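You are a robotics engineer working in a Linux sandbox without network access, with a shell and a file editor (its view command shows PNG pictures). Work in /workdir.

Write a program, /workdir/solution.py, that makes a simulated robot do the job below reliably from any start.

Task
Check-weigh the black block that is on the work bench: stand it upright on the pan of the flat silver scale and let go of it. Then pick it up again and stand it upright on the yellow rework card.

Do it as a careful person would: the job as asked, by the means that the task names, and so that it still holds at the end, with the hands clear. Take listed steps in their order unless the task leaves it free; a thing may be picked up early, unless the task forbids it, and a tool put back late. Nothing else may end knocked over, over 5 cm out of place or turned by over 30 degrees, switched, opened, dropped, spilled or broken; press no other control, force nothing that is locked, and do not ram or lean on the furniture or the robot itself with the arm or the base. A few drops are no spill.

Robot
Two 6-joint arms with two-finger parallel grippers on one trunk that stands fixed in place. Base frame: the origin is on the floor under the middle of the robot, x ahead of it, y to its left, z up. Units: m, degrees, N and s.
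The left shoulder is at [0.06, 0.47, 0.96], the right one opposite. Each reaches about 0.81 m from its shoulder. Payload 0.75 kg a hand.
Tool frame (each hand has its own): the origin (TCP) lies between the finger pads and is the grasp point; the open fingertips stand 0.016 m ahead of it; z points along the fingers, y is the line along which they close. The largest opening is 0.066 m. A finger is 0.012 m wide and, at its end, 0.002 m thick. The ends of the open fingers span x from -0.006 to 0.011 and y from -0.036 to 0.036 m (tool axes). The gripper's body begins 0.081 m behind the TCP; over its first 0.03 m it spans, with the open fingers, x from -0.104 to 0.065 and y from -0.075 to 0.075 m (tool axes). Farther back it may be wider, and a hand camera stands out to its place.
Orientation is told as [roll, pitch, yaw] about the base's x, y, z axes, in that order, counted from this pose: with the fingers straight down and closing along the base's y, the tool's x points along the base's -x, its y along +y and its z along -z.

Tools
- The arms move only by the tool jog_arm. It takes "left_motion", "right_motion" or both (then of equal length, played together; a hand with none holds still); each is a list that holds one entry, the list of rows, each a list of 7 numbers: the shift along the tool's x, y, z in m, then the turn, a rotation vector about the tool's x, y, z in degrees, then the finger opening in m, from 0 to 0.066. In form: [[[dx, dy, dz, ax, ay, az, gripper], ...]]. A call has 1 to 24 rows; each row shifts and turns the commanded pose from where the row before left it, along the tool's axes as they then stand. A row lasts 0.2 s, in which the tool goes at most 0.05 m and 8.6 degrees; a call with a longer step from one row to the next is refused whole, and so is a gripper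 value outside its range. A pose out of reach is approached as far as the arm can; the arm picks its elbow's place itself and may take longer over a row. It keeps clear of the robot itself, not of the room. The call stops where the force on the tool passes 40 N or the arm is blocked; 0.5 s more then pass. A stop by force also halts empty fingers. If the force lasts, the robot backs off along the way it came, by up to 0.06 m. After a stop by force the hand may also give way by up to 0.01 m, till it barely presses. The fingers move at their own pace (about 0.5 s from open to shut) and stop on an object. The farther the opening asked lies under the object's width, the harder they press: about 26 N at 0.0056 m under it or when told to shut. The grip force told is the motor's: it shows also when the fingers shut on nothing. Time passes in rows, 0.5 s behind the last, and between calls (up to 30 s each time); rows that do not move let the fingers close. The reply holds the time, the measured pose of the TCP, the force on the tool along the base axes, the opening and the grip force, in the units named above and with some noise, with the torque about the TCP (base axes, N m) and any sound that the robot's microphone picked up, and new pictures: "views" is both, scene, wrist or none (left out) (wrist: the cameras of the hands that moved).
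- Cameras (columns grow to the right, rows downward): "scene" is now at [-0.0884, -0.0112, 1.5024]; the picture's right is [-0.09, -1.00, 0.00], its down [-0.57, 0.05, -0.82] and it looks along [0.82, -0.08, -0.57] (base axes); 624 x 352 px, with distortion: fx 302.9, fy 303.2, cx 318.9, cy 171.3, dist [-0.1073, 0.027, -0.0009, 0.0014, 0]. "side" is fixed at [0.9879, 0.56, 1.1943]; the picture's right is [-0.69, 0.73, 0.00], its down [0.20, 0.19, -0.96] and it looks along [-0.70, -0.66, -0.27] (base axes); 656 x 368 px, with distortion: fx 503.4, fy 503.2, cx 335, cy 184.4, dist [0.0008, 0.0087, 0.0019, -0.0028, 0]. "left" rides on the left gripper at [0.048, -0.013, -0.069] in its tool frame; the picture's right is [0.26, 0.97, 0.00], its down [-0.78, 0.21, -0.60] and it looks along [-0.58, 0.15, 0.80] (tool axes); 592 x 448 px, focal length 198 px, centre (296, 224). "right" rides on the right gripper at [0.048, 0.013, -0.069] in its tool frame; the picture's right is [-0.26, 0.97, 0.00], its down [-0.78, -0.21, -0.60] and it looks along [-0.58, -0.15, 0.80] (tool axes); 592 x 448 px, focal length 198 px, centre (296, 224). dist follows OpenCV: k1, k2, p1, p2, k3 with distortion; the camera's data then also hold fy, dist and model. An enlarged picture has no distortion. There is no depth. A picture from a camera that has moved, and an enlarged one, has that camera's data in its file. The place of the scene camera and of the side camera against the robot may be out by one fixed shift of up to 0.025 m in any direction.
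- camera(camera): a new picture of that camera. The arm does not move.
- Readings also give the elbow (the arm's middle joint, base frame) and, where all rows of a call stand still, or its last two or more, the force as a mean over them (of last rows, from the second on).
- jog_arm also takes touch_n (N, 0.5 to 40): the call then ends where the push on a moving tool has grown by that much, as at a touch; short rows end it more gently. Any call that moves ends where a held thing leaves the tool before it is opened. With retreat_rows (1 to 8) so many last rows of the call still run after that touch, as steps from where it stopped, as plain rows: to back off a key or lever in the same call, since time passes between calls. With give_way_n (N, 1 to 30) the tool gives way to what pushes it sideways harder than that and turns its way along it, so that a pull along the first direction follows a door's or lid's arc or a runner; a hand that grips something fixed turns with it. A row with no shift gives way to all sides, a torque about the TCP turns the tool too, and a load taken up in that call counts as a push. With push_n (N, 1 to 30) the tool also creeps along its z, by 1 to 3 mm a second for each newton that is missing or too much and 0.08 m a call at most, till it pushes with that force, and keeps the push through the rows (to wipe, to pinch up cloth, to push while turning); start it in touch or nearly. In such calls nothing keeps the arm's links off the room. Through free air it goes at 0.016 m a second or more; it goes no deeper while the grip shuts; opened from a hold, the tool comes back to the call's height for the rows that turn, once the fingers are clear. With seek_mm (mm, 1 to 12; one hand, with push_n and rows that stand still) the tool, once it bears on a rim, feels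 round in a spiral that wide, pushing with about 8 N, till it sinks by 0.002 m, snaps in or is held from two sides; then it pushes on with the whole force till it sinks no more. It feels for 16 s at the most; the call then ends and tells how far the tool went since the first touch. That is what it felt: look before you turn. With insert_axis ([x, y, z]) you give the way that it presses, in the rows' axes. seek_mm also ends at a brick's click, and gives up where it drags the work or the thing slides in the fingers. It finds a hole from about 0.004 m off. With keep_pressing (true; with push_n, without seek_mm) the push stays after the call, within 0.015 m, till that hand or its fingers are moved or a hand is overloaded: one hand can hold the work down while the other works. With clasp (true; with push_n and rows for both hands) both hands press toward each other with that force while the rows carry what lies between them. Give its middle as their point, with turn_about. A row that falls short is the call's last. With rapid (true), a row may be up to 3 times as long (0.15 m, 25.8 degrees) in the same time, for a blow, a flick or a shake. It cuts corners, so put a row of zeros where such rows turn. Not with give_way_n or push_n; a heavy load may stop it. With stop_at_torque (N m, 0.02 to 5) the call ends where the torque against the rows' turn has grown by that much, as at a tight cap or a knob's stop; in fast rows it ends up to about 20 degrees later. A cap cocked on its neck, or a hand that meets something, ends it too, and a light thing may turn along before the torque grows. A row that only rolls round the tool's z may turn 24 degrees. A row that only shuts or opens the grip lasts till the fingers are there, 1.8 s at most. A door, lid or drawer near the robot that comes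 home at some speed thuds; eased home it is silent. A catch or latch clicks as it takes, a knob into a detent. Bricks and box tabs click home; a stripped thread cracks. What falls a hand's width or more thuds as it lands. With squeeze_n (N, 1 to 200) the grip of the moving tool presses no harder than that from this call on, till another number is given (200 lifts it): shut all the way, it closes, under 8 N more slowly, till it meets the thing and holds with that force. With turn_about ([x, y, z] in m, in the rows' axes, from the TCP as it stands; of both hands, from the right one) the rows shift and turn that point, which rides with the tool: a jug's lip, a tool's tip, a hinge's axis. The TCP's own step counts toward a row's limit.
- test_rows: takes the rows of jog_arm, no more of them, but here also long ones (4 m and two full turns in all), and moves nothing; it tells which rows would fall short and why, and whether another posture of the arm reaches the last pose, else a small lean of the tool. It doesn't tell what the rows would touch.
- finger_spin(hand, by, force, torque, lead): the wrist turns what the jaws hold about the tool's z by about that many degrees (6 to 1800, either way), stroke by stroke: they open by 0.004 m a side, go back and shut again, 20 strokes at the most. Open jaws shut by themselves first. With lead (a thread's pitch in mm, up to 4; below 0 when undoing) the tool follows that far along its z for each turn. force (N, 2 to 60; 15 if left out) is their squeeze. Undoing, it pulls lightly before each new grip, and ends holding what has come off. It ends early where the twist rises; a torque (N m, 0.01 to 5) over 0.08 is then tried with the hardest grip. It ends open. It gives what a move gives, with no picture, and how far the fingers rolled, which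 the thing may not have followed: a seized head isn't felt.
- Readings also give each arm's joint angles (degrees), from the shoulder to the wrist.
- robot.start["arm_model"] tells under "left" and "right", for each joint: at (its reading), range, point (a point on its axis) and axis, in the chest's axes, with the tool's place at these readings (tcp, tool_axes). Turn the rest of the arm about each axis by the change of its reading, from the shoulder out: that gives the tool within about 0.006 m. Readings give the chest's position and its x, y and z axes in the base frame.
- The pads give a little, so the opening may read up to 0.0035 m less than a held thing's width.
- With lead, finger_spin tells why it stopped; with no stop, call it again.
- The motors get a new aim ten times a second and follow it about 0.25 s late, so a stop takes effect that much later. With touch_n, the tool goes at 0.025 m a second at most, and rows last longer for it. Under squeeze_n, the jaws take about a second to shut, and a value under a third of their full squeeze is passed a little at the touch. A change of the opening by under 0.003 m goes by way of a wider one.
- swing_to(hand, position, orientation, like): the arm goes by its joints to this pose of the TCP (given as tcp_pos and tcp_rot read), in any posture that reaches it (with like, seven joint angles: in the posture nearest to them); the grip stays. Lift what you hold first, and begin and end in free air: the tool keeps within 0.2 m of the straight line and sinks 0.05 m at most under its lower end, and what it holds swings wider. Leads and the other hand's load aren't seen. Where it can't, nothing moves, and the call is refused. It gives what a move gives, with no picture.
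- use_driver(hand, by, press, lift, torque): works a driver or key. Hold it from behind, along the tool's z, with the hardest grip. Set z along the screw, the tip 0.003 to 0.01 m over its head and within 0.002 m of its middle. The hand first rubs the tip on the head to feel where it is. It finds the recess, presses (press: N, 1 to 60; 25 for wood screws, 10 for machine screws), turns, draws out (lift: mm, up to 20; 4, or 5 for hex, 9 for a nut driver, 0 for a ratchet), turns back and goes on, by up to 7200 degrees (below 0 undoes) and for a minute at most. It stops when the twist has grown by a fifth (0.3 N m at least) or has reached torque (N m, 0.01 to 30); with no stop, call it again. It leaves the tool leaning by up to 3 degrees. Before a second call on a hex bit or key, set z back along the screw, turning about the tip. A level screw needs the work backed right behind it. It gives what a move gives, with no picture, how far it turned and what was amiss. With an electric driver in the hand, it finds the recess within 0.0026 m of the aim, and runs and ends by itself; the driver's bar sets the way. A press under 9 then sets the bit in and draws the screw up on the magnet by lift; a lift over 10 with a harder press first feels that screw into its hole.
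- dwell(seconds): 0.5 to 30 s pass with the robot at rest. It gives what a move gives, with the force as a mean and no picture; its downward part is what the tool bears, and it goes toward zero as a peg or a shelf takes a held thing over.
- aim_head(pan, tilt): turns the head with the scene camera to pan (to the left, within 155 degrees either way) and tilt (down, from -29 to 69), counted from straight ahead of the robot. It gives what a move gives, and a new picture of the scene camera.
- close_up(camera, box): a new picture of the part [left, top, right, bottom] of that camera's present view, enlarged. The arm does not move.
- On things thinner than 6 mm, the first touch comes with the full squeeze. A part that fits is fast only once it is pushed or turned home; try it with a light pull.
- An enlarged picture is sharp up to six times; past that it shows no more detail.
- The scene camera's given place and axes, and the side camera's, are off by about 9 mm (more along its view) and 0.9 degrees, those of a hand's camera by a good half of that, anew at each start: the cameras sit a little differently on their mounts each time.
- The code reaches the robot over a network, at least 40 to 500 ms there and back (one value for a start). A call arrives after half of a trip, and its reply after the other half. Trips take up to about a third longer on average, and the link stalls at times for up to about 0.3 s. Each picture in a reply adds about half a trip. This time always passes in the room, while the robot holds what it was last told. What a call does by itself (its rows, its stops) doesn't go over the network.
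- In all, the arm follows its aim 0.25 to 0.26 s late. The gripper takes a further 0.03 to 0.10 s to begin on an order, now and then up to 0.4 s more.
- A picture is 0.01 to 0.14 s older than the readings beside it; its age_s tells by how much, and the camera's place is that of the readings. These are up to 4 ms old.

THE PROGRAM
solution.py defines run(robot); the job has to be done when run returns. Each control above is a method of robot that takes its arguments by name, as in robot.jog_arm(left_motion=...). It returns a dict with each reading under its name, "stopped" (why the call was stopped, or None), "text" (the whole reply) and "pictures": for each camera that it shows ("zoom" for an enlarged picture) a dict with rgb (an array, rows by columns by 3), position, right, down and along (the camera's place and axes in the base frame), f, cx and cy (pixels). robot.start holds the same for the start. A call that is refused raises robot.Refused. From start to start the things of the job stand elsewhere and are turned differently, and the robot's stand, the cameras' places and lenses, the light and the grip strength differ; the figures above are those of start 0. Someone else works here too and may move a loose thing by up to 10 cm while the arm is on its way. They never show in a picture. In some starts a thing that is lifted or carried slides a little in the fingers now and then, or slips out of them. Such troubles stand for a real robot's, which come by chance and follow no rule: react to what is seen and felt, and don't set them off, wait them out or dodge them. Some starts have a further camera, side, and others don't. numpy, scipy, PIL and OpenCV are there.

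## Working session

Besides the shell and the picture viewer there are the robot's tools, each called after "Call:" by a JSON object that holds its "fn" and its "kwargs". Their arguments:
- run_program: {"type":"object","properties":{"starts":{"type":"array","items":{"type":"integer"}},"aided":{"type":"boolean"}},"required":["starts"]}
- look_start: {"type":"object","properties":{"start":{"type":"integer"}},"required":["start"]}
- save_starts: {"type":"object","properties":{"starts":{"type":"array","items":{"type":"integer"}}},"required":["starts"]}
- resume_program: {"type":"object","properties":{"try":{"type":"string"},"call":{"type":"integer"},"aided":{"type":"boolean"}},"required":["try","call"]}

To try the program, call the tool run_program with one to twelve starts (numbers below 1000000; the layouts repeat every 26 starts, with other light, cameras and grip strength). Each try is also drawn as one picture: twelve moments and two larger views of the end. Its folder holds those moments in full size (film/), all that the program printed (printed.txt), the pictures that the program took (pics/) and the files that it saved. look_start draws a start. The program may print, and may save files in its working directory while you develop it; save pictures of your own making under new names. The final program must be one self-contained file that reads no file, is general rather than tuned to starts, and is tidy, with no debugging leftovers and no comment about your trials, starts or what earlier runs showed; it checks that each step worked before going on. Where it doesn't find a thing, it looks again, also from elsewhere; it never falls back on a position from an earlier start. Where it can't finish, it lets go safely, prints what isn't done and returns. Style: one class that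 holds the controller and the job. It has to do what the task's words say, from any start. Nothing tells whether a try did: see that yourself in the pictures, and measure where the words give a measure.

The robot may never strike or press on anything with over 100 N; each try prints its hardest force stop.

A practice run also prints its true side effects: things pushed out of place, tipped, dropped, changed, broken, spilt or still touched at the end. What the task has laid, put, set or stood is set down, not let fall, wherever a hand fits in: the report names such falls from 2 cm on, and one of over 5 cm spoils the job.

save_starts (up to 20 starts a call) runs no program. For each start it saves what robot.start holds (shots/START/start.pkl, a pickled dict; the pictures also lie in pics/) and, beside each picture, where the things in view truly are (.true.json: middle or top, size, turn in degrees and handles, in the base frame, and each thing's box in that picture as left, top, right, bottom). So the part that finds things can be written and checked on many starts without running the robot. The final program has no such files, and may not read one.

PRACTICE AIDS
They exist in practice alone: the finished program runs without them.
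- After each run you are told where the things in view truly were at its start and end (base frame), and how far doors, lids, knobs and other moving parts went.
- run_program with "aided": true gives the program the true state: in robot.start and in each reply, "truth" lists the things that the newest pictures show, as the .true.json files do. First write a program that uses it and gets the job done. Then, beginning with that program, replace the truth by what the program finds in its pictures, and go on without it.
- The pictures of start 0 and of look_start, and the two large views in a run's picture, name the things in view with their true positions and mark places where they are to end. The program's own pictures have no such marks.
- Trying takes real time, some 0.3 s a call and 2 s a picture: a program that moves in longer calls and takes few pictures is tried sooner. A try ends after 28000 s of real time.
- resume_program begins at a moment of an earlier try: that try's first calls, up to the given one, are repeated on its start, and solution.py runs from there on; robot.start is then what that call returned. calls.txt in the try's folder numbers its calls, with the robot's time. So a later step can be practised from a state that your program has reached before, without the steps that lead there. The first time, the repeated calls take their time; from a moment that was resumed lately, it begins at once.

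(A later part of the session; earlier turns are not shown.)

Call:
{"fn": "run_program", "kwargs": {"starts": [1,3,5,8,13,15], "aided": true}}

```text
start 1: the program ran to its end; ended at 279 s after 211 calls; force stops 0; side effects: none; picture: runs/009_start1/film.png
truly, at the start (base frame, m): black block middle [0.358, 0.067, 0.898], turned -59.0 degrees; parts scale pan top [0.548, 0.174, 0.868], turned -90.0 degrees; rework card middle [0.604, -0.053, 0.85], turned -137.0 degrees; parts scale tare button middle [0.444, 0.119, 0.869], slid to -0.0 (shut 0.0, open 0.002); parts scale middle [0.53, 0.174, 0.859], turned -90.0 degrees; pivot bush middle [0.678, -0.208, 0.863], turned -50.0 degrees; pivot bush middle [0.677, -0.253, 0.864], turned -76.0 degrees; parts bin middle [0.71, -0.22, 0.885], turned -90.0 degrees; pivot bush middle [0.722, -0.184, 0.864], turned -131.0 degrees; pivot bush middle [0.724, -0.239, 0.864], turned 34.0 degrees
truly, at the end (base frame, m): black block middle [0.603, -0.049, 0.898], turned -140.0 degrees; parts scale pan top [0.548, 0.174, 0.868], turned -90.0 degrees; rework card middle [0.604, -0.053, 0.85], turned -137.0 degrees; plug gauge middle [0.626, 0.529, 0.856], turned -78.0 degrees; oil cup middle [0.61, -0.62, 0.885], turned -90.0 degrees; stop button middle [0.725, -0.47, 0.943], slid to -0.0 (shut 0.0, open 0.004); parts scale middle [0.53, 0.174, 0.859], turned -90.0 degrees; line start button middle [0.725, -0.375, 0.943], slid to -0.0 (shut 0.0, open 0.004); reset button middle [0.725, -0.565, 0.943], slid to -0.0 (shut 0.0, open 0.004); parts scale tare button middle [0.444, 0.119, 0.869], slid to -0.0 (shut 0.0, open 0.002); pivot bush middle [0.648, -0.222, 0.863], turned -70.0 degrees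; emergency stop button middle [0.725, -0.662, 0.965], slid to 0.0 (shut 0.0, open 0.007); pivot bush middle [0.677, -0.253, 0.864], turned -76.0 degrees
truly, parts that move: parts scale tare button slides from 0 (shut) to 2 (open) mm: -0 at the start, -0 to -0 on the way, -0 at the end; stop button slides from 0 (shut) to 4 (open) mm: -0 at the start, -0 to -0 on the way, -0 at the end; line start button slides from 0 (shut) to 4 (open) mm: -0 at the start, -0 to -0 on the way, -0 at the end; reset button slides from 0 (shut) to 4 (open) mm: -0 at the start, -0 to -0 on the way, -0 at the end; emergency stop button slides from 0 (shut) to 7 (open) mm: 0 at the start, 0 to 0 on the way, 0 at the end; far belt button slides from 0 (shut) to 4 (open) mm: -0 at the start, -0 to -0 on the way, -0 at the end

start 3: the program ran to its end; ended at 187 s after 194 calls; force stops 0; side effects: none; picture: runs/009_start3/film.png
truly, at the start (base frame, m): black block middle [0.435, -0.009, 0.898], turned 82.0 degrees; parts scale pan top [0.548, 0.128, 0.868], turned -90.0 degrees; rework card middle [0.498, -0.135, 0.85], turned -22.0 degrees; parts scale tare button middle [0.444, 0.073, 0.869], slid to -0.0 (shut 0.0, open 0.002); parts scale middle [0.53, 0.128, 0.859], turned -90.0 degrees; pivot bush middle [0.648, -0.222, 0.863], turned -70.0 degrees
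truly, at the end (base frame, m): black block middle [0.5, -0.132, 0.898], turned -11.0 degrees; parts scale pan top [0.548, 0.128, 0.868], turned -90.0 degrees; rework card middle [0.498, -0.135, 0.85], turned -22.0 degrees; plug gauge middle [0.626, 0.483, 0.856], turned -78.0 degrees; oil cup middle [0.61, -0.62, 0.885], turned -90.0 degrees; stop button middle [0.725, -0.47, 0.943], slid to -0.0 (shut 0.0, open 0.004); line start button middle [0.725, -0.375, 0.943], slid to -0.0 (shut 0.0, open 0.004); reset button middle [0.725, -0.565, 0.943], slid to -0.0 (shut 0.0, open 0.004); pivot bush middle [0.648, -0.222, 0.863], turned -70.0 degrees; parts scale middle [0.53, 0.128, 0.859], turned -90.0 degrees; pivot bush middle [0.677, -0.253, 0.864], turned -76.0 degrees; emergency stop button middle [0.725, -0.662, 0.965], slid to 0.0 (shut 0.0, open 0.007)
truly, parts that move: parts scale tare button slides from 0 (shut) to 2 (open) mm: -0 at the start, -0 to -0 on the way, -0 at the end; stop button slides from 0 (shut) to 4 (open) mm: -0 at the start, -0 to -0 on the way, -0 at the end; line start button slides from 0 (shut) to 4 (open) mm: -0 at the start, -0 to -0 on the way, -0 at the end; reset button slides from 0 (shut) to 4 (open) mm: -0 at the start, -0 to -0 on the way, -0 at the end; emergency stop button slides from 0 (shut) to 7 (open) mm: 0 at the start, 0 to 0 on the way, 0 at the end; far belt button slides from 0 (shut) to 4 (open) mm: -0 at the start, -0 to -0 on the way, -0 at the end

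start 5: the program ran to its end; ended at 553 s after 415 calls; force stops 0; side effects: none; picture: runs/009_start5/film.png
truly, at the start (base frame, m): black block middle [0.31, 0.006, 0.898], turned -157.0 degrees; parts scale pan top [0.537, 0.23, 0.868], turned -90.0 degrees; rework card middle [0.464, -0.069, 0.85], turned -21.0 degrees; parts scale tare button middle [0.433, 0.175, 0.869], slid to -0.0 (shut 0.0, open 0.002); parts scale middle [0.519, 0.23, 0.859], turned -90.0 degrees; pivot bush middle [0.602, -0.192, 0.863], turned -90.0 degrees; pivot bush middle [0.598, -0.222, 0.863], turned -70.0 degrees; pivot bush middle [0.628, -0.208, 0.863], turned -50.0 degrees; pivot bush middle [0.627, -0.253, 0.864], turned -76.0 degrees; parts bin middle [0.66, -0.22, 0.885], turned -90.0 degrees; pivot bush middle [0.672, -0.185, 0.864], turned -131.0 degrees; pivot bush middle [0.674, -0.24, 0.864], turned 34.0 degrees; line start button middle [0.675, -0.375, 0.943], slid to -0.0 (shut 0.0, open 0.004)
truly, at the end (base frame, m): black block middle [0.472, -0.065, 0.898], turned -180.0 degrees; parts scale pan top [0.537, 0.23, 0.868], turned -90.0 degrees; rework card middle [0.468, -0.073, 0.85], turned -21.0 degrees; oil cup middle [0.56, -0.62, 0.885], turned -90.0 degrees; stop button middle [0.675, -0.47, 0.943], slid to -0.0 (shut 0.0, open 0.004); line start button middle [0.675, -0.375, 0.943], slid to -0.0 (shut 0.0, open 0.004); parts scale middle [0.519, 0.23, 0.859], turned -90.0 degrees; parts scale tare button middle [0.433, 0.175, 0.869], slid to -0.0 (shut 0.0, open 0.002); reset button middle [0.675, -0.565, 0.943], slid to -0.0 (shut 0.0, open 0.004); plug gauge middle [0.615, 0.585, 0.856], turned -78.0 degrees;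 emergency stop button middle [0.675, -0.662, 0.965], slid to 0.0 (shut 0.0, open 0.007); pivot bush middle [0.598, -0.222, 0.863], turned -70.0 degrees; pivot bush middle [0.627, -0.253, 0.864], turned -76.0 degrees; pivot bush middle [0.602, -0.192, 0.863], turned -90.0 degrees; pivot bush middle [0.628, -0.208, 0.863], turned -50.0 degrees; near belt button middle [0.765, -0.47, 0.943], slid to -0.0 (shut 0.0, open 0.004)
truly, parts that move: parts scale tare button slides from 0 (shut) to 2 (open) mm: -0 at the start, -0 to -0 on the way, -0 at the end; line start button slides from 0 (shut) to 4 (open) mm: -0 at the start, -0 to -0 on the way, -0 at the end; reset button slides from 0 (shut) to 4 (open) mm: -0 at the start, -0 to -0 on the way, -0 at the end; emergency stop button slides from 0 (shut) to 7 (open) mm: 0 at the start, 0 to 0 on the way, 0 at the end; near belt button slides from 0 (shut) to 4 (open) mm: -0 at the start, -0 to -0 on the way, -0 at the end; far belt button slides from 0 (shut) to 4 (open) mm: -0 at the start, -0 to -0 on the way, -0 at the end; stop button slides from 0 (shut) to 4 (open) mm: -0 at the start, -0 to -0 on the way, -0 at the end
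the block has slid in the left hand
the block has slid in the right hand
the block has slid in the right hand
the block has slid in the right hand
the block has slid in the right hand

start 8: the program ran to its end; ended at 298 s after 226 calls; force stops 0; side effects: none; picture: runs/009_start8/film.png
truly, at the start (base frame, m): black block middle [0.312, -0.071, 0.898], turned 39.0 degrees; parts scale pan top [0.498, 0.082, 0.868], turned -90.0 degrees; rework card middle [0.591, -0.095, 0.85], turned 65.0 degrees; parts scale tare button middle [0.394, 0.027, 0.869], slid to -0.0 (shut 0.0, open 0.002); parts scale middle [0.48, 0.082, 0.859], turned -90.0 degrees; pivot bush middle [0.602, -0.242, 0.863], turned -90.0 degrees; pivot bush middle [0.598, -0.272, 0.863], turned -70.0 degrees; pivot bush middle [0.628, -0.258, 0.863], turned -50.0 degrees; pivot bush middle [0.627, -0.303, 0.864], turned -76.0 degrees; parts bin middle [0.66, -0.27, 0.885], turned -90.0 degrees; pivot bush middle [0.672, -0.235, 0.864], turned -131.0 degrees; pivot bush middle [0.674, -0.29, 0.864], turned 34.0 degrees; line start button middle [0.675, -0.425, 0.943], slid to -0.0 (shut 0.0, open 0.004); plug gauge middle [0.576, 0.437, 0.856], turned -78.0 degrees
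truly, at the end (base frame, m): black block middle [0.603, -0.094, 0.898], turned 51.0 degrees; parts scale pan top [0.498, 0.082, 0.868], turned -90.0 degrees; rework card middle [0.591, -0.095, 0.85], turned 65.0 degrees; plug gauge middle [0.576, 0.437, 0.856], turned -78.0 degrees; line start button middle [0.675, -0.425, 0.943], slid to -0.0 (shut 0.0, open 0.004); stop button middle [0.675, -0.52, 0.943], slid to -0.0 (shut 0.0, open 0.004); oil cup middle [0.56, -0.67, 0.885], turned -90.0 degrees; pivot bush middle [0.598, -0.272, 0.863], turned -70.0 degrees; pivot bush middle [0.627, -0.303, 0.864], turned -76.0 degrees; reset button middle [0.675, -0.615, 0.943], slid to -0.0 (shut 0.0, open 0.004); pivot bush middle [0.602, -0.242, 0.863], turned -90.0 degrees; pivot bush middle [0.628, -0.258, 0.863], turned -50.0 degrees; parts bin middle [0.66, -0.27, 0.885], turned -90.0 degrees; pivot bush middle [0.674, -0.29, 0.864], turned 34.0 degrees; emergency stop button middle [0.675, -0.712, 0.965], slid to 0.0 (shut 0.0, open 0.007); far belt button middle [0.765, -0.425, 0.943], slid to -0.0 (shut 0.0, open 0.004)
truly, parts that move: parts scale tare button slides from 0 (shut) to 2 (open) mm: -0 at the start, -0 to -0 on the way, -0 at the end; line start button slides from 0 (shut) to 4 (open) mm: -0 at the start, -0 to -0 on the way, -0 at the end; stop button slides from 0 (shut) to 4 (open) mm: -0 at the start, -0 to -0 on the way, -0 at the end; reset button slides from 0 (shut) to 4 (open) mm: -0 at the start, -0 to -0 on the way, -0 at the end; emergency stop button slides from 0 (shut) to 7 (open) mm: 0 at the start, 0 to 0 on the way, 0 at the end; far belt button slides from 0 (shut) to 4 (open) mm: -0 at the start, -0 to -0 on the way, -0 at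 the end; near belt button slides from 0 (shut) to 4 (open) mm: -0 at the start, -0 to -0 on the way, -0 at the end; line direction switch turns from -40 (shut) to 40 (open) degrees: -40 at the start, -40 to -40 on the way, -40 at the end

start 13: the program ran to its end; ended at 206 s after 211 calls; force stops 0; side effects: none; picture: runs/009_start13/film.png
truly, at the start (base frame, m): black block middle [0.459, -0.083, 0.898], turned -69.0 degrees; parts scale pan top [0.586, 0.13, 0.868], turned -90.0 degrees; rework card middle [0.645, -0.091, 0.85], turned 28.0 degrees; parts scale tare button middle [0.482, 0.075, 0.869], slid to -0.0 (shut 0.0, open 0.002); parts scale middle [0.568, 0.13, 0.859], turned -90.0 degrees; pivot bush middle [0.652, -0.292, 0.863], turned -90.0 degrees; pivot bush middle [0.648, -0.322, 0.863], turned -70.0 degrees; pivot bush middle [0.678, -0.308, 0.863], turned -50.0 degrees; pivot bush middle [0.677, -0.353, 0.864], turned -76.0 degrees
truly, at the end (base frame, m): black block middle [0.63, -0.086, 0.898], turned -145.0 degrees; parts scale pan top [0.586, 0.13, 0.868], turned -90.0 degrees; rework card middle [0.644, -0.092, 0.85], turned 29.0 degrees; plug gauge middle [0.664, 0.485, 0.856], turned -78.0 degrees; pivot bush middle [0.648, -0.322, 0.863], turned -70.0 degrees; line start button middle [0.725, -0.475, 0.943], slid to -0.0 (shut 0.0, open 0.004); pivot bush middle [0.677, -0.353, 0.864], turned -76.0 degrees; pivot bush middle [0.652, -0.292, 0.863], turned -90.0 degrees; stop button middle [0.725, -0.57, 0.943], slid to -0.0 (shut 0.0, open 0.004); pivot bush middle [0.678, -0.308, 0.863], turned -50.0 degrees; oil cup middle [0.61, -0.72, 0.885], turned -90.0 degrees; parts bin middle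 [0.71, -0.32, 0.885], turned -90.0 degrees; pivot bush middle [0.724, -0.34, 0.864], turned 34.0 degrees; reset button middle [0.725, -0.665, 0.943], slid to -0.0 (shut 0.0, open 0.004)
truly, parts that move: parts scale tare button slides from 0 (shut) to 2 (open) mm: -0 at the start, -0 to -0 on the way, -0 at the end; line start button slides from 0 (shut) to 4 (open) mm: -0 at the start, -0 to -0 on the way, -0 at the end; stop button slides from 0 (shut) to 4 (open) mm: -0 at the start, -0 to -0 on the way, -0 at the end; far belt button slides from 0 (shut) to 4 (open) mm: -0 at the start, -0 to -0 on the way, -0 at the end; reset button slides from 0 (shut) to 4 (open) mm: -0 at the start, -0 to -0 on the way, -0 at the end

start 15: the program ran to its end; ended at 190 s after 175 calls; force stops 0; side effects: none; picture: runs/009_start15/film.png
truly, at the start (base frame, m): black block middle [0.255, 0.137, 0.898], turned -94.0 degrees; parts scale pan top [0.458, 0.18, 0.868], turned -90.0 degrees; rework card middle [0.562, -0.043, 0.85], turned 149.0 degrees; parts scale middle [0.44, 0.18, 0.859], turned -90.0 degrees; parts scale tare button middle [0.354, 0.125, 0.869], slid to -0.0 (shut 0.0, open 0.002); plug gauge middle [0.536, 0.535, 0.856], turned -78.0 degrees; pivot bush middle [0.628, -0.258, 0.863], turned -50.0 degrees
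truly, at the end (base frame, m): black block middle [0.563, -0.04, 0.898], turned -140.0 degrees; parts scale pan top [0.458, 0.18, 0.868], turned -90.0 degrees; rework card middle [0.562, -0.043, 0.85], turned 149.0 degrees; plug gauge middle [0.536, 0.535, 0.856], turned -78.0 degrees; line start button middle [0.675, -0.425, 0.943], slid to -0.0 (shut 0.0, open 0.004); stop button middle [0.675, -0.52, 0.943], slid to -0.0 (shut 0.0, open 0.004); oil cup middle [0.56, -0.67, 0.885], turned -90.0 degrees; parts scale middle [0.44, 0.18, 0.859], turned -90.0 degrees; pivot bush middle [0.627, -0.303, 0.864], turned -76.0 degrees; reset button middle [0.675, -0.615, 0.943], slid to -0.0 (shut 0.0, open 0.004); pivot bush middle [0.602, -0.242, 0.863], turned -90.0 degrees; parts scale tare button middle [0.354, 0.125, 0.869], slid to -0.0 (shut 0.0, open 0.002); pivot bush middle [0.628, -0.258, 0.863], turned -50.0 degrees; parts bin middle [0.66, -0.27, 0.885], turned -90.0 degrees; pivot bush middle [0.674, -0.289, 0.864], turned 34.0 degrees; emergency stop button middle [0.675, -0.712, 0.965], slid to 0.0 (shut 0.0, open 0.007)
truly, parts that move: parts scale tare button slides from 0 (shut) to 2 (open) mm: -0 at the start, -0 to -0 on the way, -0 at the end; line start button slides from 0 (shut) to 4 (open) mm: -0 at the start, -0 to -0 on the way, -0 at the end; stop button slides from 0 (shut) to 4 (open) mm: -0 at the start, -0 to -0 on the way, -0 at the end; reset button slides from 0 (shut) to 4 (open) mm: -0 at the start, -0 to -0 on the way, -0 at the end; emergency stop button slides from 0 (shut) to 7 (open) mm: 0 at the start, 0 to 0 on the way, 0 at the end; far belt button slides from 0 (shut) to 4 (open) mm: -0 at the start, -0 to -0 on the way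, -0 at the end; near belt button slides from 0 (shut) to 4 (open) mm: -0 at the start, -0 to -0 on the way, -0 at the end
```

```bash
cd /workdir; python3 dev/an.py 0 runs/009_start{1,3,5,8,13,15} | cut -c1-220
```

```text
== runs/009_start1
13 plan {'name': 'pan', 'cost': 0.043} ['left', 30, 300.87, -35, None] B [0.358, 0.067, 0.898] -59.0 t0
23 gripped left [19.4  0.  34.6] B [0.358, 0.067, 0.898] -58.0 t0
66 released {}  B [0.552, 0.17, 0.916] -35.0 t0
76 plan {'name': 'card', 'cost': 4.028} ['left', 30, 321.13, -90, [0.38, -0.02, 0.85]] B [0.552, 0.17, 0.916] -35.0 t0
85 gripped left [24.6 -0.  34.8] B [0.553, 0.171, 0.916] -35.0 t0
132 released {}  B [0.376, -0.003, 0.898] -91.0 t0
142 plan {'name': 'card', 'cost': 2.219} ['right', 50, 88.45, 40, None] B [0.376, -0.003, 0.898] -91.0 t0
152 gripped right [35.2 -0.  26.2] B [0.375, -0.002, 0.898] -91.0 t0
202 released {}  B [0.603, -0.049, 0.898] -140.0 t0
== runs/009_start3
12 plan {'name': 'pan', 'cost': 1.511} ['left', 45, 263.13, -20, None] B [0.435, -0.009, 0.898] 82.0 t0
22 gripped left [30.5 -0.  30.5] B [0.435, -0.009, 0.898] 82.0 t0
55 released {}  B [0.554, 0.124, 0.916] 160.0 t0
65 plan {'name': 'card', 'cost': 3.329} ['left', 35, 339.04, -90, [0.36, -0.04, 0.85]] B [0.554, 0.124, 0.916] 160.0 t0
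74 gripped left [25.9 -0.  34.3] B [0.555, 0.127, 0.916] 161.0 t0
121 released {}  B [0.381, -0.03, 0.898] 96.0 t0
130 plan {'name': 'card', 'cost': 0.717} ['right', 35, 96.48, -10, None] B [0.381, -0.03, 0.898] 96.0 t0
142 gripped right [27.9  0.  34.3] B [0.382, -0.03, 0.898] 96.0 t0
185 released {}  B [0.5, -0.132, 0.898] -11.0 t0
== runs/009_start5
12 plan {'name': 'pan', 'cost': 1.715} ['right', 25, 23.51, 90, [0.32, 0.02, 0.85]] B [0.31, 0.006, 0.898] -157.0 t0
22 gripped right [18.2  0.  34.6] B [0.311, 0.004, 0.898] -157.0 t0
51 released {}  B [0.331, 0.024, 0.898] -90.0 t0
60 plan {'name': 'pan', 'cost': 0.124} ['left', 30, 269.96, -25, None] B [0.331, 0.024, 0.898] -90.0 t0
72 gripped left [24.2 -0.  36.4] B [0.332, 0.024, 0.898] -90.0 t0
79 in_hand CHG [259.0, 273.0, 265.0, 172.0, 172.0, 392.0, 392.0, 395.0, 248.0] tcp in block [-0.4 -0.8 72.8] rot [-0.4  1.  -0.1] tool [0.329, 0.016, 0.918] B [0.333, 0.02, 0.898] -89.0 t0 foot 0
79 trouble {'text': 'the block has slid in the left hand'}  B [0.333, 0.02, 0.898] -89.0 t0
89 released {}  B [0.337, 0.013, 0.898] -89.0 t0
98 plan {'name': 'pan', 'cost': 0.101} ['left', 30, 270.96, -25, None] B [0.337, 0.013, 0.898] -89.0 t0
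107 gripped left [23.3 -0.  37.1] B [0.34, 0.012, 0.898] -89.0 t0
150 released {}  B [0.545, 0.23, 0.916] -26.0 t0
160 plan {'name': 'card', 'cost': 2.784} ['left', 25, 330.65, -90, [0.34, 0.06, 0.85]] B [0.545, 0.23, 0.916] -26.0 t0
169 gripped left [18.  -0.  37.3] B [0.546, 0.231, 0.916] -26.0 t0
180 in_hand CHG [184.0, 176.0, 560.0, 560.0, 125.0, 156.0, 89.0, 101.0, 101.0] tcp in block [-0.4 -0.7 46.5] rot [ 0.  -0.7  0. ] tool [0.503, 0.159, 0.933] B [0.506, 0.164, 0.934] -45.0 t1 foot 35
210 released {}  B [0.349, 0.051, 0.898] -92.0 t0
219 plan {'name': 'card', 'cost': 0.794} ['right', 35, 88.07, 0, None] B [0.349, 0.051, 0.898] -92.0 t0
228 gripped right [24.7  0.  34. ] B [0.352, 0.052, 0.898] -92.0 t0
235 in_hand CHG [181.0, 90.0, 183.0, 324.0, 559.0, 559.0, 559.0, 559.0, 259.0] tcp in block [-2.   0.8 68. ] rot [0.2 1.6 0.2] tool [0.349, 0.054, 0.915] B [0.352, 0.054, 0.898] -92.0 t0 foot 0
235 trouble {'text': 'the block has slid in the right hand'}  B [0.352, 0.054, 0.898] -92.0 t0
246 released {}  B [0.357, 0.06, 0.898] -93.0 t0
255 plan {'name': 'card', 'cost': 0.773} ['right', 40, 86.8, -5, None] B [0.357, 0.06, 0.898] -93.0 t0
264 gripped right [29.7  0.  34. ] B [0.359, 0.06, 0.898] -93.0 t0
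269 in_hand CHG [193.0, 98.0, 533.0, 531.0, 525.0, 274.0, 142.0, 137.0, 123.0] tcp in block [-0.1  0.6 52. ] rot [-0.4 -1.1  0.4] tool [0.355, 0.063, 0.925] B [0.359, 0.062, 0.924] -93.0 t1 foot 25
279 in_hand CHG [271.0, 120.0, 310.0, 311.0, 505.0, 505.0, 508.0, 312.0, 308.0] tcp in block [ 2.   1.2 75. ] rot [-0.1 -0.1  0. ] tool [0.423, -0.027, 0.926] B [0.424, -0.033, 0.899] -154.0 t0 foot 1
279 trouble {'text': 'the block has slid in the right hand'}  B [0.424, -0.033, 0.899] -154.0 t0
289 released {}  B [0.427, -0.029, 0.898] -153.0 t0
298 plan {'name': 'card', 'cost': 0.618} ['right', 35, 27.73, -5, None] B [0.427, -0.029, 0.898] -153.0 t0
309 gripped right [25.8  0.  34.1] B [0.428, -0.03, 0.898] -153.0 t0
318 in_hand CHG [142.0, 102.0, 39.0, 273.0, 302.0, 250.0, 200.0, 213.0, 372.0] tcp in block [-3.5  1.6 92.9] rot [-1.4  2.5  0.2] tool [0.445, -0.042, 0.939] B [0.45, -0.047, 0.898] -166.0 t0 foot 0
318 trouble {'text': 'the block has slid in the right hand'}  B [0.45, -0.047, 0.898] -166.0 t0
326 released {}  B [0.454, -0.042, 0.898] -167.0 t0
335 plan {'name': 'card', 'cost': 0.732} ['right', 35, 13.43, 0, None] B [0.454, -0.042, 0.898] -167.0 t0
344 gripped right [28.6 -0.  35.5] B [0.455, -0.043, 0.898] -167.0 t0
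351 in_hand CHG [136.0, 118.0, 135.0, 341.0, 324.0, 454.0, 455.0, 454.0, 275.0] tcp in block [ 3.1  0.8 75.5] rot [-0.5  1.2  0.1] tool [0.456, -0.035, 0.924] B [0.455, -0.041, 0.899] -167.0 t0 foot 1
351 trouble {'text': 'the block has slid in the right hand'}  B [0.455, -0.041, 0.899] -167.0 t0
362 released {}  B [0.46, -0.036, 0.898] -166.0 t0
371 plan {'name': 'card', 'cost': 0.82} ['right', 35, 14.0, 0, None] B [0.46, -0.036, 0.898] -166.0 t0
380 gripped right [26.9  0.  33.7] B [0.461, -0.038, 0.898] -167.0 t0
406 released {}  B [0.472, -0.065, 0.898] -180.0 t0
== runs/009_start8
12 plan {'name': 'pan', 'cost': 2.28} ['right', 25, 39.81, 90, [0.34, -0.06, 0.85]] B [0.312, -0.071, 0.898] 39.0 t0
22 gripped right [16.9  0.  37. ] B [0.313, -0.071, 0.898] 39.0 t0
48 released {}  B [0.308, -0.046, 0.898] 93.0 t0
57 plan {'name': 'pan', 'cost': 0.068} ['left', 30, 272.38, -40, None] B [0.308, -0.046, 0.898] 93.0 t0
69 gripped left [23.  -0.  37.2] B [0.309, -0.047, 0.898] 93.0 t0
111 released {}  B [0.503, 0.079, 0.916] 136.0 t0
121 plan {'name': 'card', 'cost': 3.667} ['left', 40, 313.48, -85, [0.36, -0.1, 0.85]] B [0.503, 0.079, 0.916] 136.0 t0
130 gripped left [30.6 -0.  31.7] B [0.504, 0.08, 0.916] 136.0 t0
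165 released {}  B [0.332, -0.102, 0.898] 92.0 t0
175 plan {'name': 'card', 'cost': 1.396} ['right', 45, 91.51, 50, None] B [0.332, -0.102, 0.898] 92.0 t0
184 gripped right [32.6  0.  29.1] B [0.334, -0.101, 0.898] 91.0 t0
217 released {}  B [0.603, -0.094, 0.898] 51.0 t0
== runs/009_start13
12 plan {'name': 'pan', 'cost': 2.989} ['left', 55, 290.4, -10, None] B [0.459, -0.083, 0.898] -69.0 t0
26 gripped left [39.5 -0.  24.7] B [0.46, -0.083, 0.898] -68.0 t0
69 released {}  B [0.569, 0.107, 0.916] -10.0 t0
79 plan {'name': 'card', 'cost': 4.598} ['left', 45, 349.26, -85, [0.4, -0.06, 0.85]] B [0.569, 0.107, 0.916] -10.0 t0
88 gripped left [32.3 -0.  28.8] B [0.57, 0.108, 0.916] -10.0 t0
131 released {}  B [0.406, -0.044, 0.898] -80.0 t0
141 plan {'name': 'card', 'cost': 3.812} ['right', 55, 100.17, 30, None] B [0.406, -0.044, 0.898] -80.0 t0
153 gripped right [40.2  0.  23.9] B [0.407, -0.044, 0.898] -80.0 t0
202 released {}  B [0.63, -0.086, 0.898] -145.0 t0
== runs/009_start15
11 plan {'name': 'pan', 'cost': 0.133} ['left', 25, 271.23, -35, None] B [0.255, 0.137, 0.898] -94.0 t0
21 gripped left [19.8 -0.  36.8] B [0.256, 0.137, 0.898] -94.0 t0
50 released {}  B [0.465, 0.177, 0.916] -33.0 t0
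60 plan {'name': 'card', 'cost': 4.533} ['left', 30, 325.74, -90, [0.36, 0.0, 0.85]] B [0.465, 0.177, 0.916] -33.0 t0
69 gripped left [21.6  0.  35.2] B [0.466, 0.177, 0.916] -33.0 t0
102 released {}  B [0.356, -0.017, 0.898] -88.0 t0
112 plan {'name': 'card', 'cost': 2.813} ['right', 45, 92.91, 40, None] B [0.356, -0.017, 0.898] -88.0 t0
122 gripped right [32.1  0.  28.8] B [0.357, -0.016, 0.898] -88.0 t0
166 released {}  B [0.563, -0.04, 0.898] -140.0 t0
```

View /workdir/runs/009_start5/film.png

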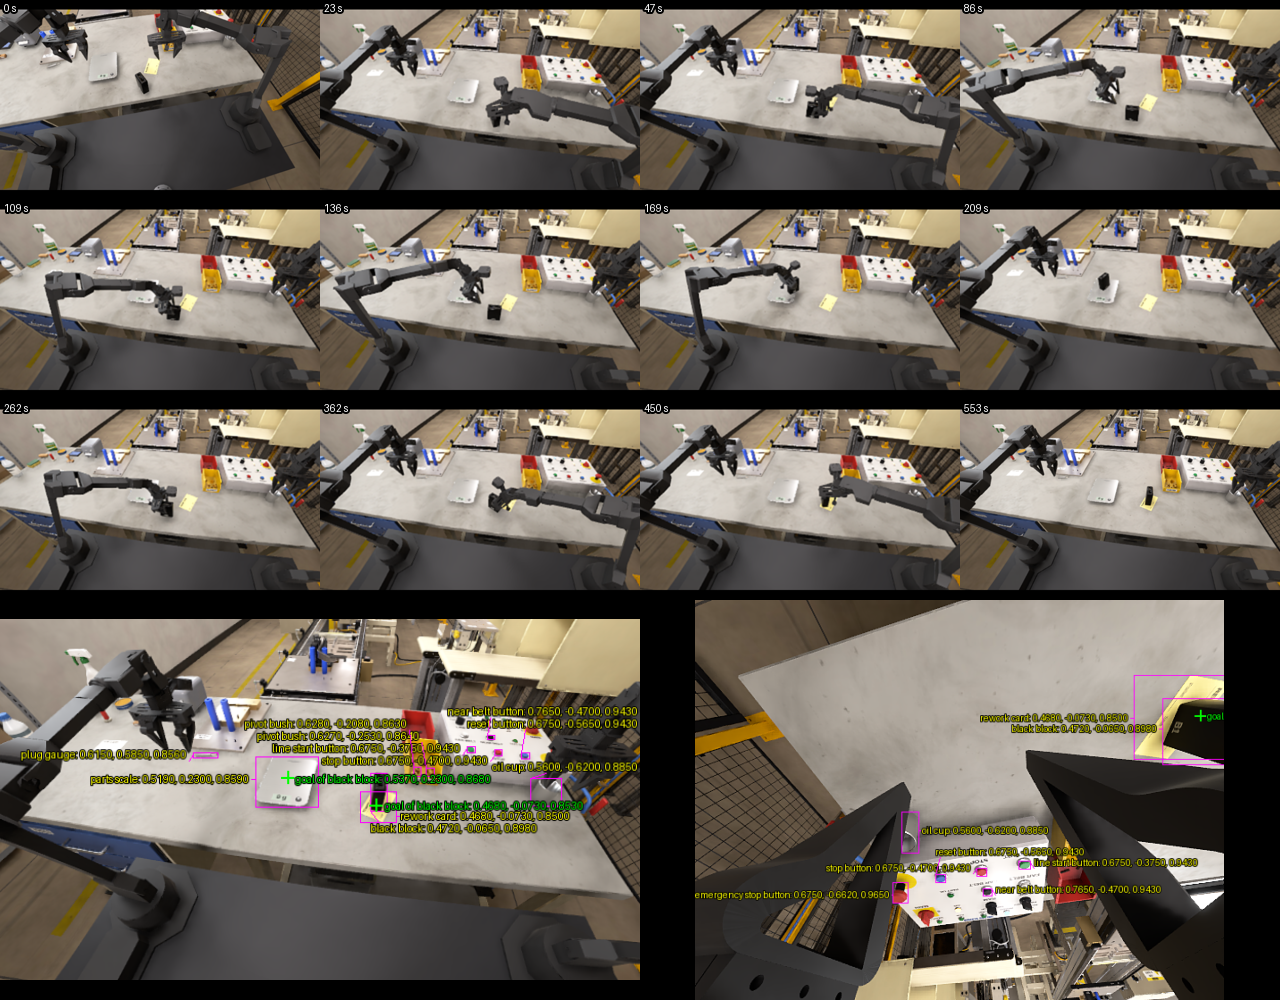

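```bash
cd /workdir; python3 dev/an.py 1 runs/009_start13 | cut -c1-200 | sed -n 1,200p | grep -v "in_hand  " | tail -75
```

```text
57 held sh 0.32 corr [15.5 -3.4  0. ] rawdz 2 B [0.571, 0.111, 0.932] -9.0 t3
58 lower dz 21.6 lag -12.7 0 [-5.6, 6.2, 2.3]
59 lower dz 19.4 lag -9.9 0 [2.2, -1.7, 2.6]
60 lower dz 13.4 lag -10.9 0 [0.0, -0.4, 3.0]
61 lower dz 9.2 lag -10.1 0 [1.3, -2.4, 2.2]
62 lower dz 8.8 lag -5.5 0 [-4.9, 3.3, 4.6]
63 lower dz 8.7 lag -0.6 0 [-0.7, 0.1, 7.6]
64 lower dz 8.7 lag 4.4 1 [0.6, -0.4, 9.5]
65 lower dz 8.5 lag 9.2 2 [4.6, -4.9, 11.1]
66 lower dz 8.5 lag 14.2 3 [7.0, -8.5, 12.5]
67 lower dz 8.7 lag 19.4 4 [11.8, -10.0, 15.2]
69 released {}  B [0.569, 0.107, 0.916] -10.0 t0
76 locate scale [0.569, 0.112, 0.868] 0 up 1.00 [0.81, 0.88, -0.01]
77 locate block [0.573, 0.092, 0.868] 169 up 1.00 0.86
78 locate card [0.65, -0.101, 0.85] 29 up 1.00 [0.21, 1.0, -0.01]
79 plan {'name': 'card', 'cost': 4.598} ['left', 45, 349.26, -85, [0.4, -0.06, 0.85]] B [0.569, 0.107, 0.916] -10.0 t0
81 by_hand sh 0.99 grip in tool [-20.4  27.1 146. ] jump [19.6 31.4  4.1] [ 3.7 -1.9  0.4] B [0.569, 0.107, 0.916] -10.0 t0
83 by_hand sh 0.86 grip in tool [-6.4 -3.8 88.3] jump [-2.3 -2.3 -1.3] [-0.   0.5 -0.5] B [0.569, 0.107, 0.916] -10.0 t0
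85 by_hand sh 0.93 grip in tool [ 1.4 -2.3 43.3] jump [-2.  -1.4  0.5] [ 0.1  0.2 -0.1] B [0.569, 0.107, 0.916] -10.0 t0
87 by_hand sh 0.82 grip in tool [-0.9 -1.7 -1.7] jump [-1.7 -2.   0.4] [-0.1  0.6 -0.1] B [0.569, 0.107, 0.916] -10.0 t0
88 gripped left [32.3 -0.  28.8] B [0.57, 0.108, 0.916] -10.0 t0
89 stays scale sh 0.90 [0. 0. 0.] False
112 lower dz 44.2 lag -27.3 0 [-2.7, 2.9, -4.6]
113 lower dz 45.8 lag -20.7 0 [-6.4, 6.2, -2.2]
114 lower dz 47.6 lag -13.9 0 [-2.5, 4.4, 0.4]
115 lower dz 46.4 lag -10.1 0 [1.5, -1.1, 3.2]
116 lower dz 41.3 lag -10.2 0 [1.2, -2.1, 2.5]
117 lower dz 36.2 lag -10.3 0 [1.6, -2.2, 2.5]
118 lower dz 30.7 lag -10.8 0 [2.3, -1.1, 2.2]
119 lower dz 26.2 lag -10.3 0 [1.7, -1.1, 2.9]
120 lower dz 20.8 lag -10.7 0 [2.6, -0.9, 3.2]
121 lower dz 16.1 lag -10.4 0 [1.9, -1.6, 2.7]
122 lower dz 11.2 lag -10.3 0 [3.3, -1.0, 3.1]
123 lower dz 6.4 lag -10.1 0 [2.6, -1.3, 2.1]
124 lower dz 1.2 lag -10.3 0 [2.9, -0.5, 2.5]
125 lower dz -1.1 lag -7.6 0 [4.9, -3.6, 4.9]
126 lower dz -0.7 lag -2.2 0 [1.2, -0.2, 7.6]
127 lower dz -1.0 lag 2.5 0 [1.7, -0.6, 10.4]
128 lower dz -2.3 lag 6.2 1 [-1.2, 1.5, 11.0]
129 lower dz -3.7 lag 9.8 2 [-1.6, 3.9, 13.0]
131 released {}  B [0.406, -0.044, 0.898] -80.0 t0
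138 locate scale [0.572, 0.115, 0.868] 0 up 1.00 [0.86, 0.91, -0.03]
139 locate block [0.416, -0.056, 0.85] 100 up 1.00 0.94
140 locate card [0.65, -0.101, 0.85] 29 up 1.00 [0.24, 1.0, -0.01]
141 plan {'name': 'card', 'cost': 3.812} ['right', 55, 100.17, 30, None] B [0.406, -0.044, 0.898] -80.0 t0
142 calibrate right 0.65 [ 5.7  3.9 10.1]
144 by_hand sh 0.91 grip in tool [-26.1  -8.1 151.6] jump [18.8 -4.8 13.3] [ 0.3  4.5 -1.1] B [0.406, -0.044, 0.898] -80.0 t0
146 by_hand sh 0.91 grip in tool [-0.4  2.4 79.9] jump [-4.6  3.7  1.2] [-0.3 -6.1 -0.5] B [0.406, -0.044, 0.898] -80.0 t0
148 by_hand sh 0.99 grip in tool [-3.8 -0.2 82.8] jump [ 0.3 -3.8  1.1] [-0.4 -1.4 -0.2] B [0.406, -0.044, 0.898] -80.0 t0
150 by_hand sh 0.96 grip in tool [ 4.8 -3.2 49. ] jump [-3.5  0.6 -0.4] [ 0.1 -0.   0. ] B [0.406, -0.044, 0.898] -80.0 t0
152 by_hand sh 0.86 grip in tool [ 2.9 -0.5 -1.9] jump [-2.8  0.9 -1.2] [ 0.1 -0.5 -0.2] B [0.406, -0.044, 0.898] -80.0 t0
153 gripped right [40.2  0.  23.9] B [0.407, -0.044, 0.898] -80.0 t0
154 stays scale sh 0.63 [0. 0. 0.] False
175 stays card sh 1.00 [0. 0. 0.] False
175 held sh 0.56 corr [16.2 12.2  0. ] rawdz 6 B [0.643, -0.076, 0.927] -149.0 t5
186 stays card sh 1.00 [0. 0. 0.] False
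186 held sh 0.52 corr [-1.6  0.4  0. ] rawdz 5 B [0.626, -0.089, 0.917] -148.0 t4
187 lower dz 9.5 lag -40.5 0 [14.6, 13.1, -8.0]
188 lower dz 10.4 lag -34.6 0 [12.1, 11.2, -6.1]
189 lower dz 9.7 lag -30.3 0 [9.1, 10.0, -4.6]
190 lower dz 8.3 lag -26.7 0 [6.6, 8.1, -4.4]
191 lower dz 9.3 lag -20.7 0 [-0.1, 2.3, 0.3]
192 lower dz 10.5 lag -14.5 0 [0.3, 2.9, 2.3]
193 lower dz 7.7 lag -12.3 0 [-0.8, 3.0, 0.4]
194 lower dz 3.9 lag -11.1 0 [0.2, 2.1, 0.2]
195 lower dz -0.9 lag -10.9 0 [-0.1, 1.9, 0.1]
196 lower dz -5.4 lag -10.4 0 [0.3, -1.3, -0.6]
197 lower dz -5.1 lag -5.1 0 [-2.8, -0.9, 3.3]
198 lower dz -4.5 lag 0.5 0 [2.2, -1.5, 3.0]
199 lower dz -4.8 lag 5.2 1 [1.1, -2.5, 6.0]
200 lower dz -5.4 lag 9.6 2 [4.1, -0.4, 6.8]
202 released {}  B [0.63, -0.086, 0.898] -145.0 t0
209 locate scale [0.569, 0.112, 0.868] 0 up 1.00 [0.85, 0.89, -0.01]
210 locate block [0.635, -0.095, 0.85] 37 up 1.00 0.85
211 locate card [0.649, -0.101, 0.85] 29 up 1.00 [0.19, 1.0, -0.0]
```

```bash
cd /workdir; python3 dev/an.py 2 runs/009_start13 | cut -c1-210 | sed -n '/^26 gripped/,/^58 lower/p'
```

```text
26 gripped left [39.5 -0.  24.7] B [0.46, -0.083, 0.898] -68.0 t0
27 stays scale sh 0.67 [0. 0. 0.] False
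28 jog_arm left 3 [0.4546, -0.0861, 0.8893] [2.4, -53.0, -74.0] 0.0357 [-0.2, -1.3, -5.1] []
29 in_hand  [545.0, 510.0, 522.0, 554.0, 219.0, 235.0, 239.0, 205.0, 50.0] tcp in block [ 1.4 -0.9 47.4] rot [0.1 0.  0.3] tool [0.455, -0.086, 0.889] B [0.46, -0.082, 0.898] -68.0 t1 foot 0
30 jog_arm left 3 [0.4531, -0.0852, 0.8894] [1.3, -52.6, -73.3] 0.0357 [2.0, -3.6, -12.2] []
31 in_hand  [548.0, 506.0, 526.0, 567.0, 211.0, 248.0, 246.0, 211.0, 53.0] tcp in block [ 1.5 -0.9 47.3] rot [ 0.1 -0.1  0.3] tool [0.453, -0.085, 0.889] B [0.458, -0.081, 0.899] -69.0 t1 foot 0
32 jog_arm left 2 [0.4536, -0.0867, 0.8952] [1.9, -53.6, -74.2] 0.0357 [3.7, -5.2, -10.9] []
33 in_hand  [550.0, 493.0, 525.0, 568.0, 211.0, 238.0, 237.0, 195.0, 53.0] tcp in block [ 1.5 -0.9 47.3] rot [ 0.2 -0.2  0.3] tool [0.454, -0.087, 0.895] B [0.459, -0.083, 0.905] -69.0 t0 foot 6
34 jog_arm left 1 [0.4572, -0.0887, 0.8999] [3.2, -54.9, -74.6] 0.0357 [12.2, -13.0, -9.9] []
35 in_hand  [564.0, 508.0, 539.0, 573.0, 205.0, 242.0, 239.0, 205.0, 45.0] tcp in block [ 1.5 -0.9 47.3] rot [ 0.2 -0.2  0.3] tool [0.457, -0.089, 0.9] B [0.463, -0.084, 0.909] -68.0 t1 foot 10
36 jog_arm left 1 [0.4565, -0.0876, 0.9014] [3.2, -54.9, -74.6] 0.0357 [15.4, -18.3, -11.4] []
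37 in_hand  [574.0, 340.0, 551.0, 576.0, 197.0, 241.0, 242.0, 208.0, 39.0] tcp in block [ 1.5 -0.9 47.3] rot [ 0.2 -0.1  0.3] tool [0.456, -0.088, 0.901] B [0.462, -0.083, 0.911] -68.0 t1 foot 12
38 jog_arm left 4 [0.4718, -0.0606, 0.9034] [1.6, -54.5, -65.2] 0.0357 [16.1, -15.2, -11.1] []
39 in_hand  [595.0, 538.0, 576.0, 591.0, 204.0, 201.0, 199.0, 193.0, 36.0] tcp in block [ 2.1 -0.4 46.7] rot [-0.   0.1  0.1] tool [0.472, -0.061, 0.903] B [0.476, -0.055, 0.912] -60.0 t1 foot 14
40 jog_arm left 5 [0.4946, -0.0309, 0.921] [2.2, -54.2, -55.8] 0.0357 [14.7, -13.9, -9.0] []
41 in_hand  [596.0, 571.0, 572.0, 623.0, 164.0, 189.0, 177.0, 189.0, 18.0] tcp in block [ 1.8 -0.5 46.9] rot [-0.2  0.8  0.1] tool [0.495, -0.031, 0.921] B [0.497, -0.027, 0.931] -51.0 t1 foot 32
42 jog_arm left 4 [0.5147, -0.0006, 0.9237] [2.9, -54.6, -47.9] 0.0357 [14.4, -16.3, -10.0] []
43 in_hand  [609.0, 585.0, 584.0, 636.0, 175.0, 217.0, 206.0, 190.0, 29.0] tcp in block [ 1.8 -0.5 46.9] rot [-0.2  0.8  0.1] tool [0.515, -0.001, 0.924] B [0.514, 0.001, 0.933] -44.0 t2 foot 34
44 jog_arm left 4 [0.535, 0.0283, 0.926] [2.7, -54.7, -38.8] 0.0357 [11.8, -13.2, -10.4] []
45 in_hand  [598.0, 569.0, 574.0, 575.0, 168.0, 204.0, 204.0, 175.0, 7.0] tcp in block [ 2.1 -0.4 46.7] rot [-0.   0.2  0.1] tool [0.535, 0.028, 0.926] B [0.531, 0.029, 0.933] -35.0 t2 foot 34
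46 jog_arm left 4 [0.5492, 0.0587, 0.9256] [2.5, -54.5, -29.6] 0.0357 [11.7, -12.0, -10.6] []
47 in_hand  [556.0, 463.0, 534.0, 584.0, 134.0, 225.0, 209.0, 180.0, 198.0] tcp in block [ 1.6 -0.7 47.4] rot [ 0.2 -0.1  0.1] tool [0.549, 0.059, 0.926] B [0.544, 0.059, 0.93] -27.0 t2 foot 31
48 jog_arm left 4 [0.5643, 0.0909, 0.9283] [2.2, -54.3, -21.0] 0.0357 [14.1, -13.5, -9.2] []
49 in_hand  [574.0, 550.0, 551.0, 551.0, 151.0, 198.0, 206.0, 188.0, 26.0] tcp in block [ 2.1 -0.4 46.8] rot [-0.1  0.4 -0.1] tool [0.564, 0.091, 0.928] B [0.559, 0.091, 0.932] -18.0 t3 foot 32
50 jog_arm left 4 [0.5777, 0.1227, 0.9305] [2.5, -54.6, -12.0] 0.0357 [-1.4, 2.5, -8.9] []
51 in_hand  [565.0, 538.0, 542.0, 542.0, 165.0, 164.0, 176.0, 178.0, 188.0] tcp in block [ 2.2 -0.4 46.8] rot [-0.1  0.4 -0. ] tool [0.578, 0.123, 0.93] B [0.572, 0.122, 0.933] -9.0 t3 foot 33
52 jog_arm left 1 [0.5804, 0.1234, 0.9337] [1.8, -55.3, -10.9] 0.0357 [-4.7, 4.6, -3.1] []
53 in_hand  [573.0, 549.0, 550.0, 550.0, 158.0, 177.0, 173.0, 176.0, 15.0] tcp in block [ 2.2 -0.4 46.8] rot [-0.1  0.4 -0. ] tool [0.58, 0.123, 0.934] B [0.574, 0.123, 0.935] -9.0 t3 foot 36
54 stays scale sh 0.74 [0. 0. 0.] False
54 held sh 0.37 corr [ 5.1 12.2  0. ] rawdz -0 B [0.575, 0.123, 0.935] -9.0 t3
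55 jog_arm left 2 [0.5765, 0.111, 0.9304] [1.8, -55.0, -11.4] 0.0357 [-11.4, 13.4, -0.8] []
56 in_hand  [563.0, 483.0, 540.0, 540.0, 162.0, 167.0, 176.0, 182.0, 195.0] tcp in block [ 2.2 -0.4 46.8] rot [-0.1  0.4 -0. ] tool [0.576, 0.111, 0.93] B [0.57, 0.111, 0.932] -9.0 t3 foot 32
57 stays scale sh 0.74 [0. 0. 0.] False
57 held sh 0.32 corr [15.5 -3.4  0. ] rawdz 2 B [0.571, 0.111, 0.932] -9.0 t3
58 jog_arm left 2 [0.5772, 0.1109, 0.9289] [1.9, -55.3, -11.5] 0.0357 [-5.6, 6.2, 2.3] []
58 lower dz 21.6 lag -12.7 0 [-5.6, 6.2, 2.3]
```

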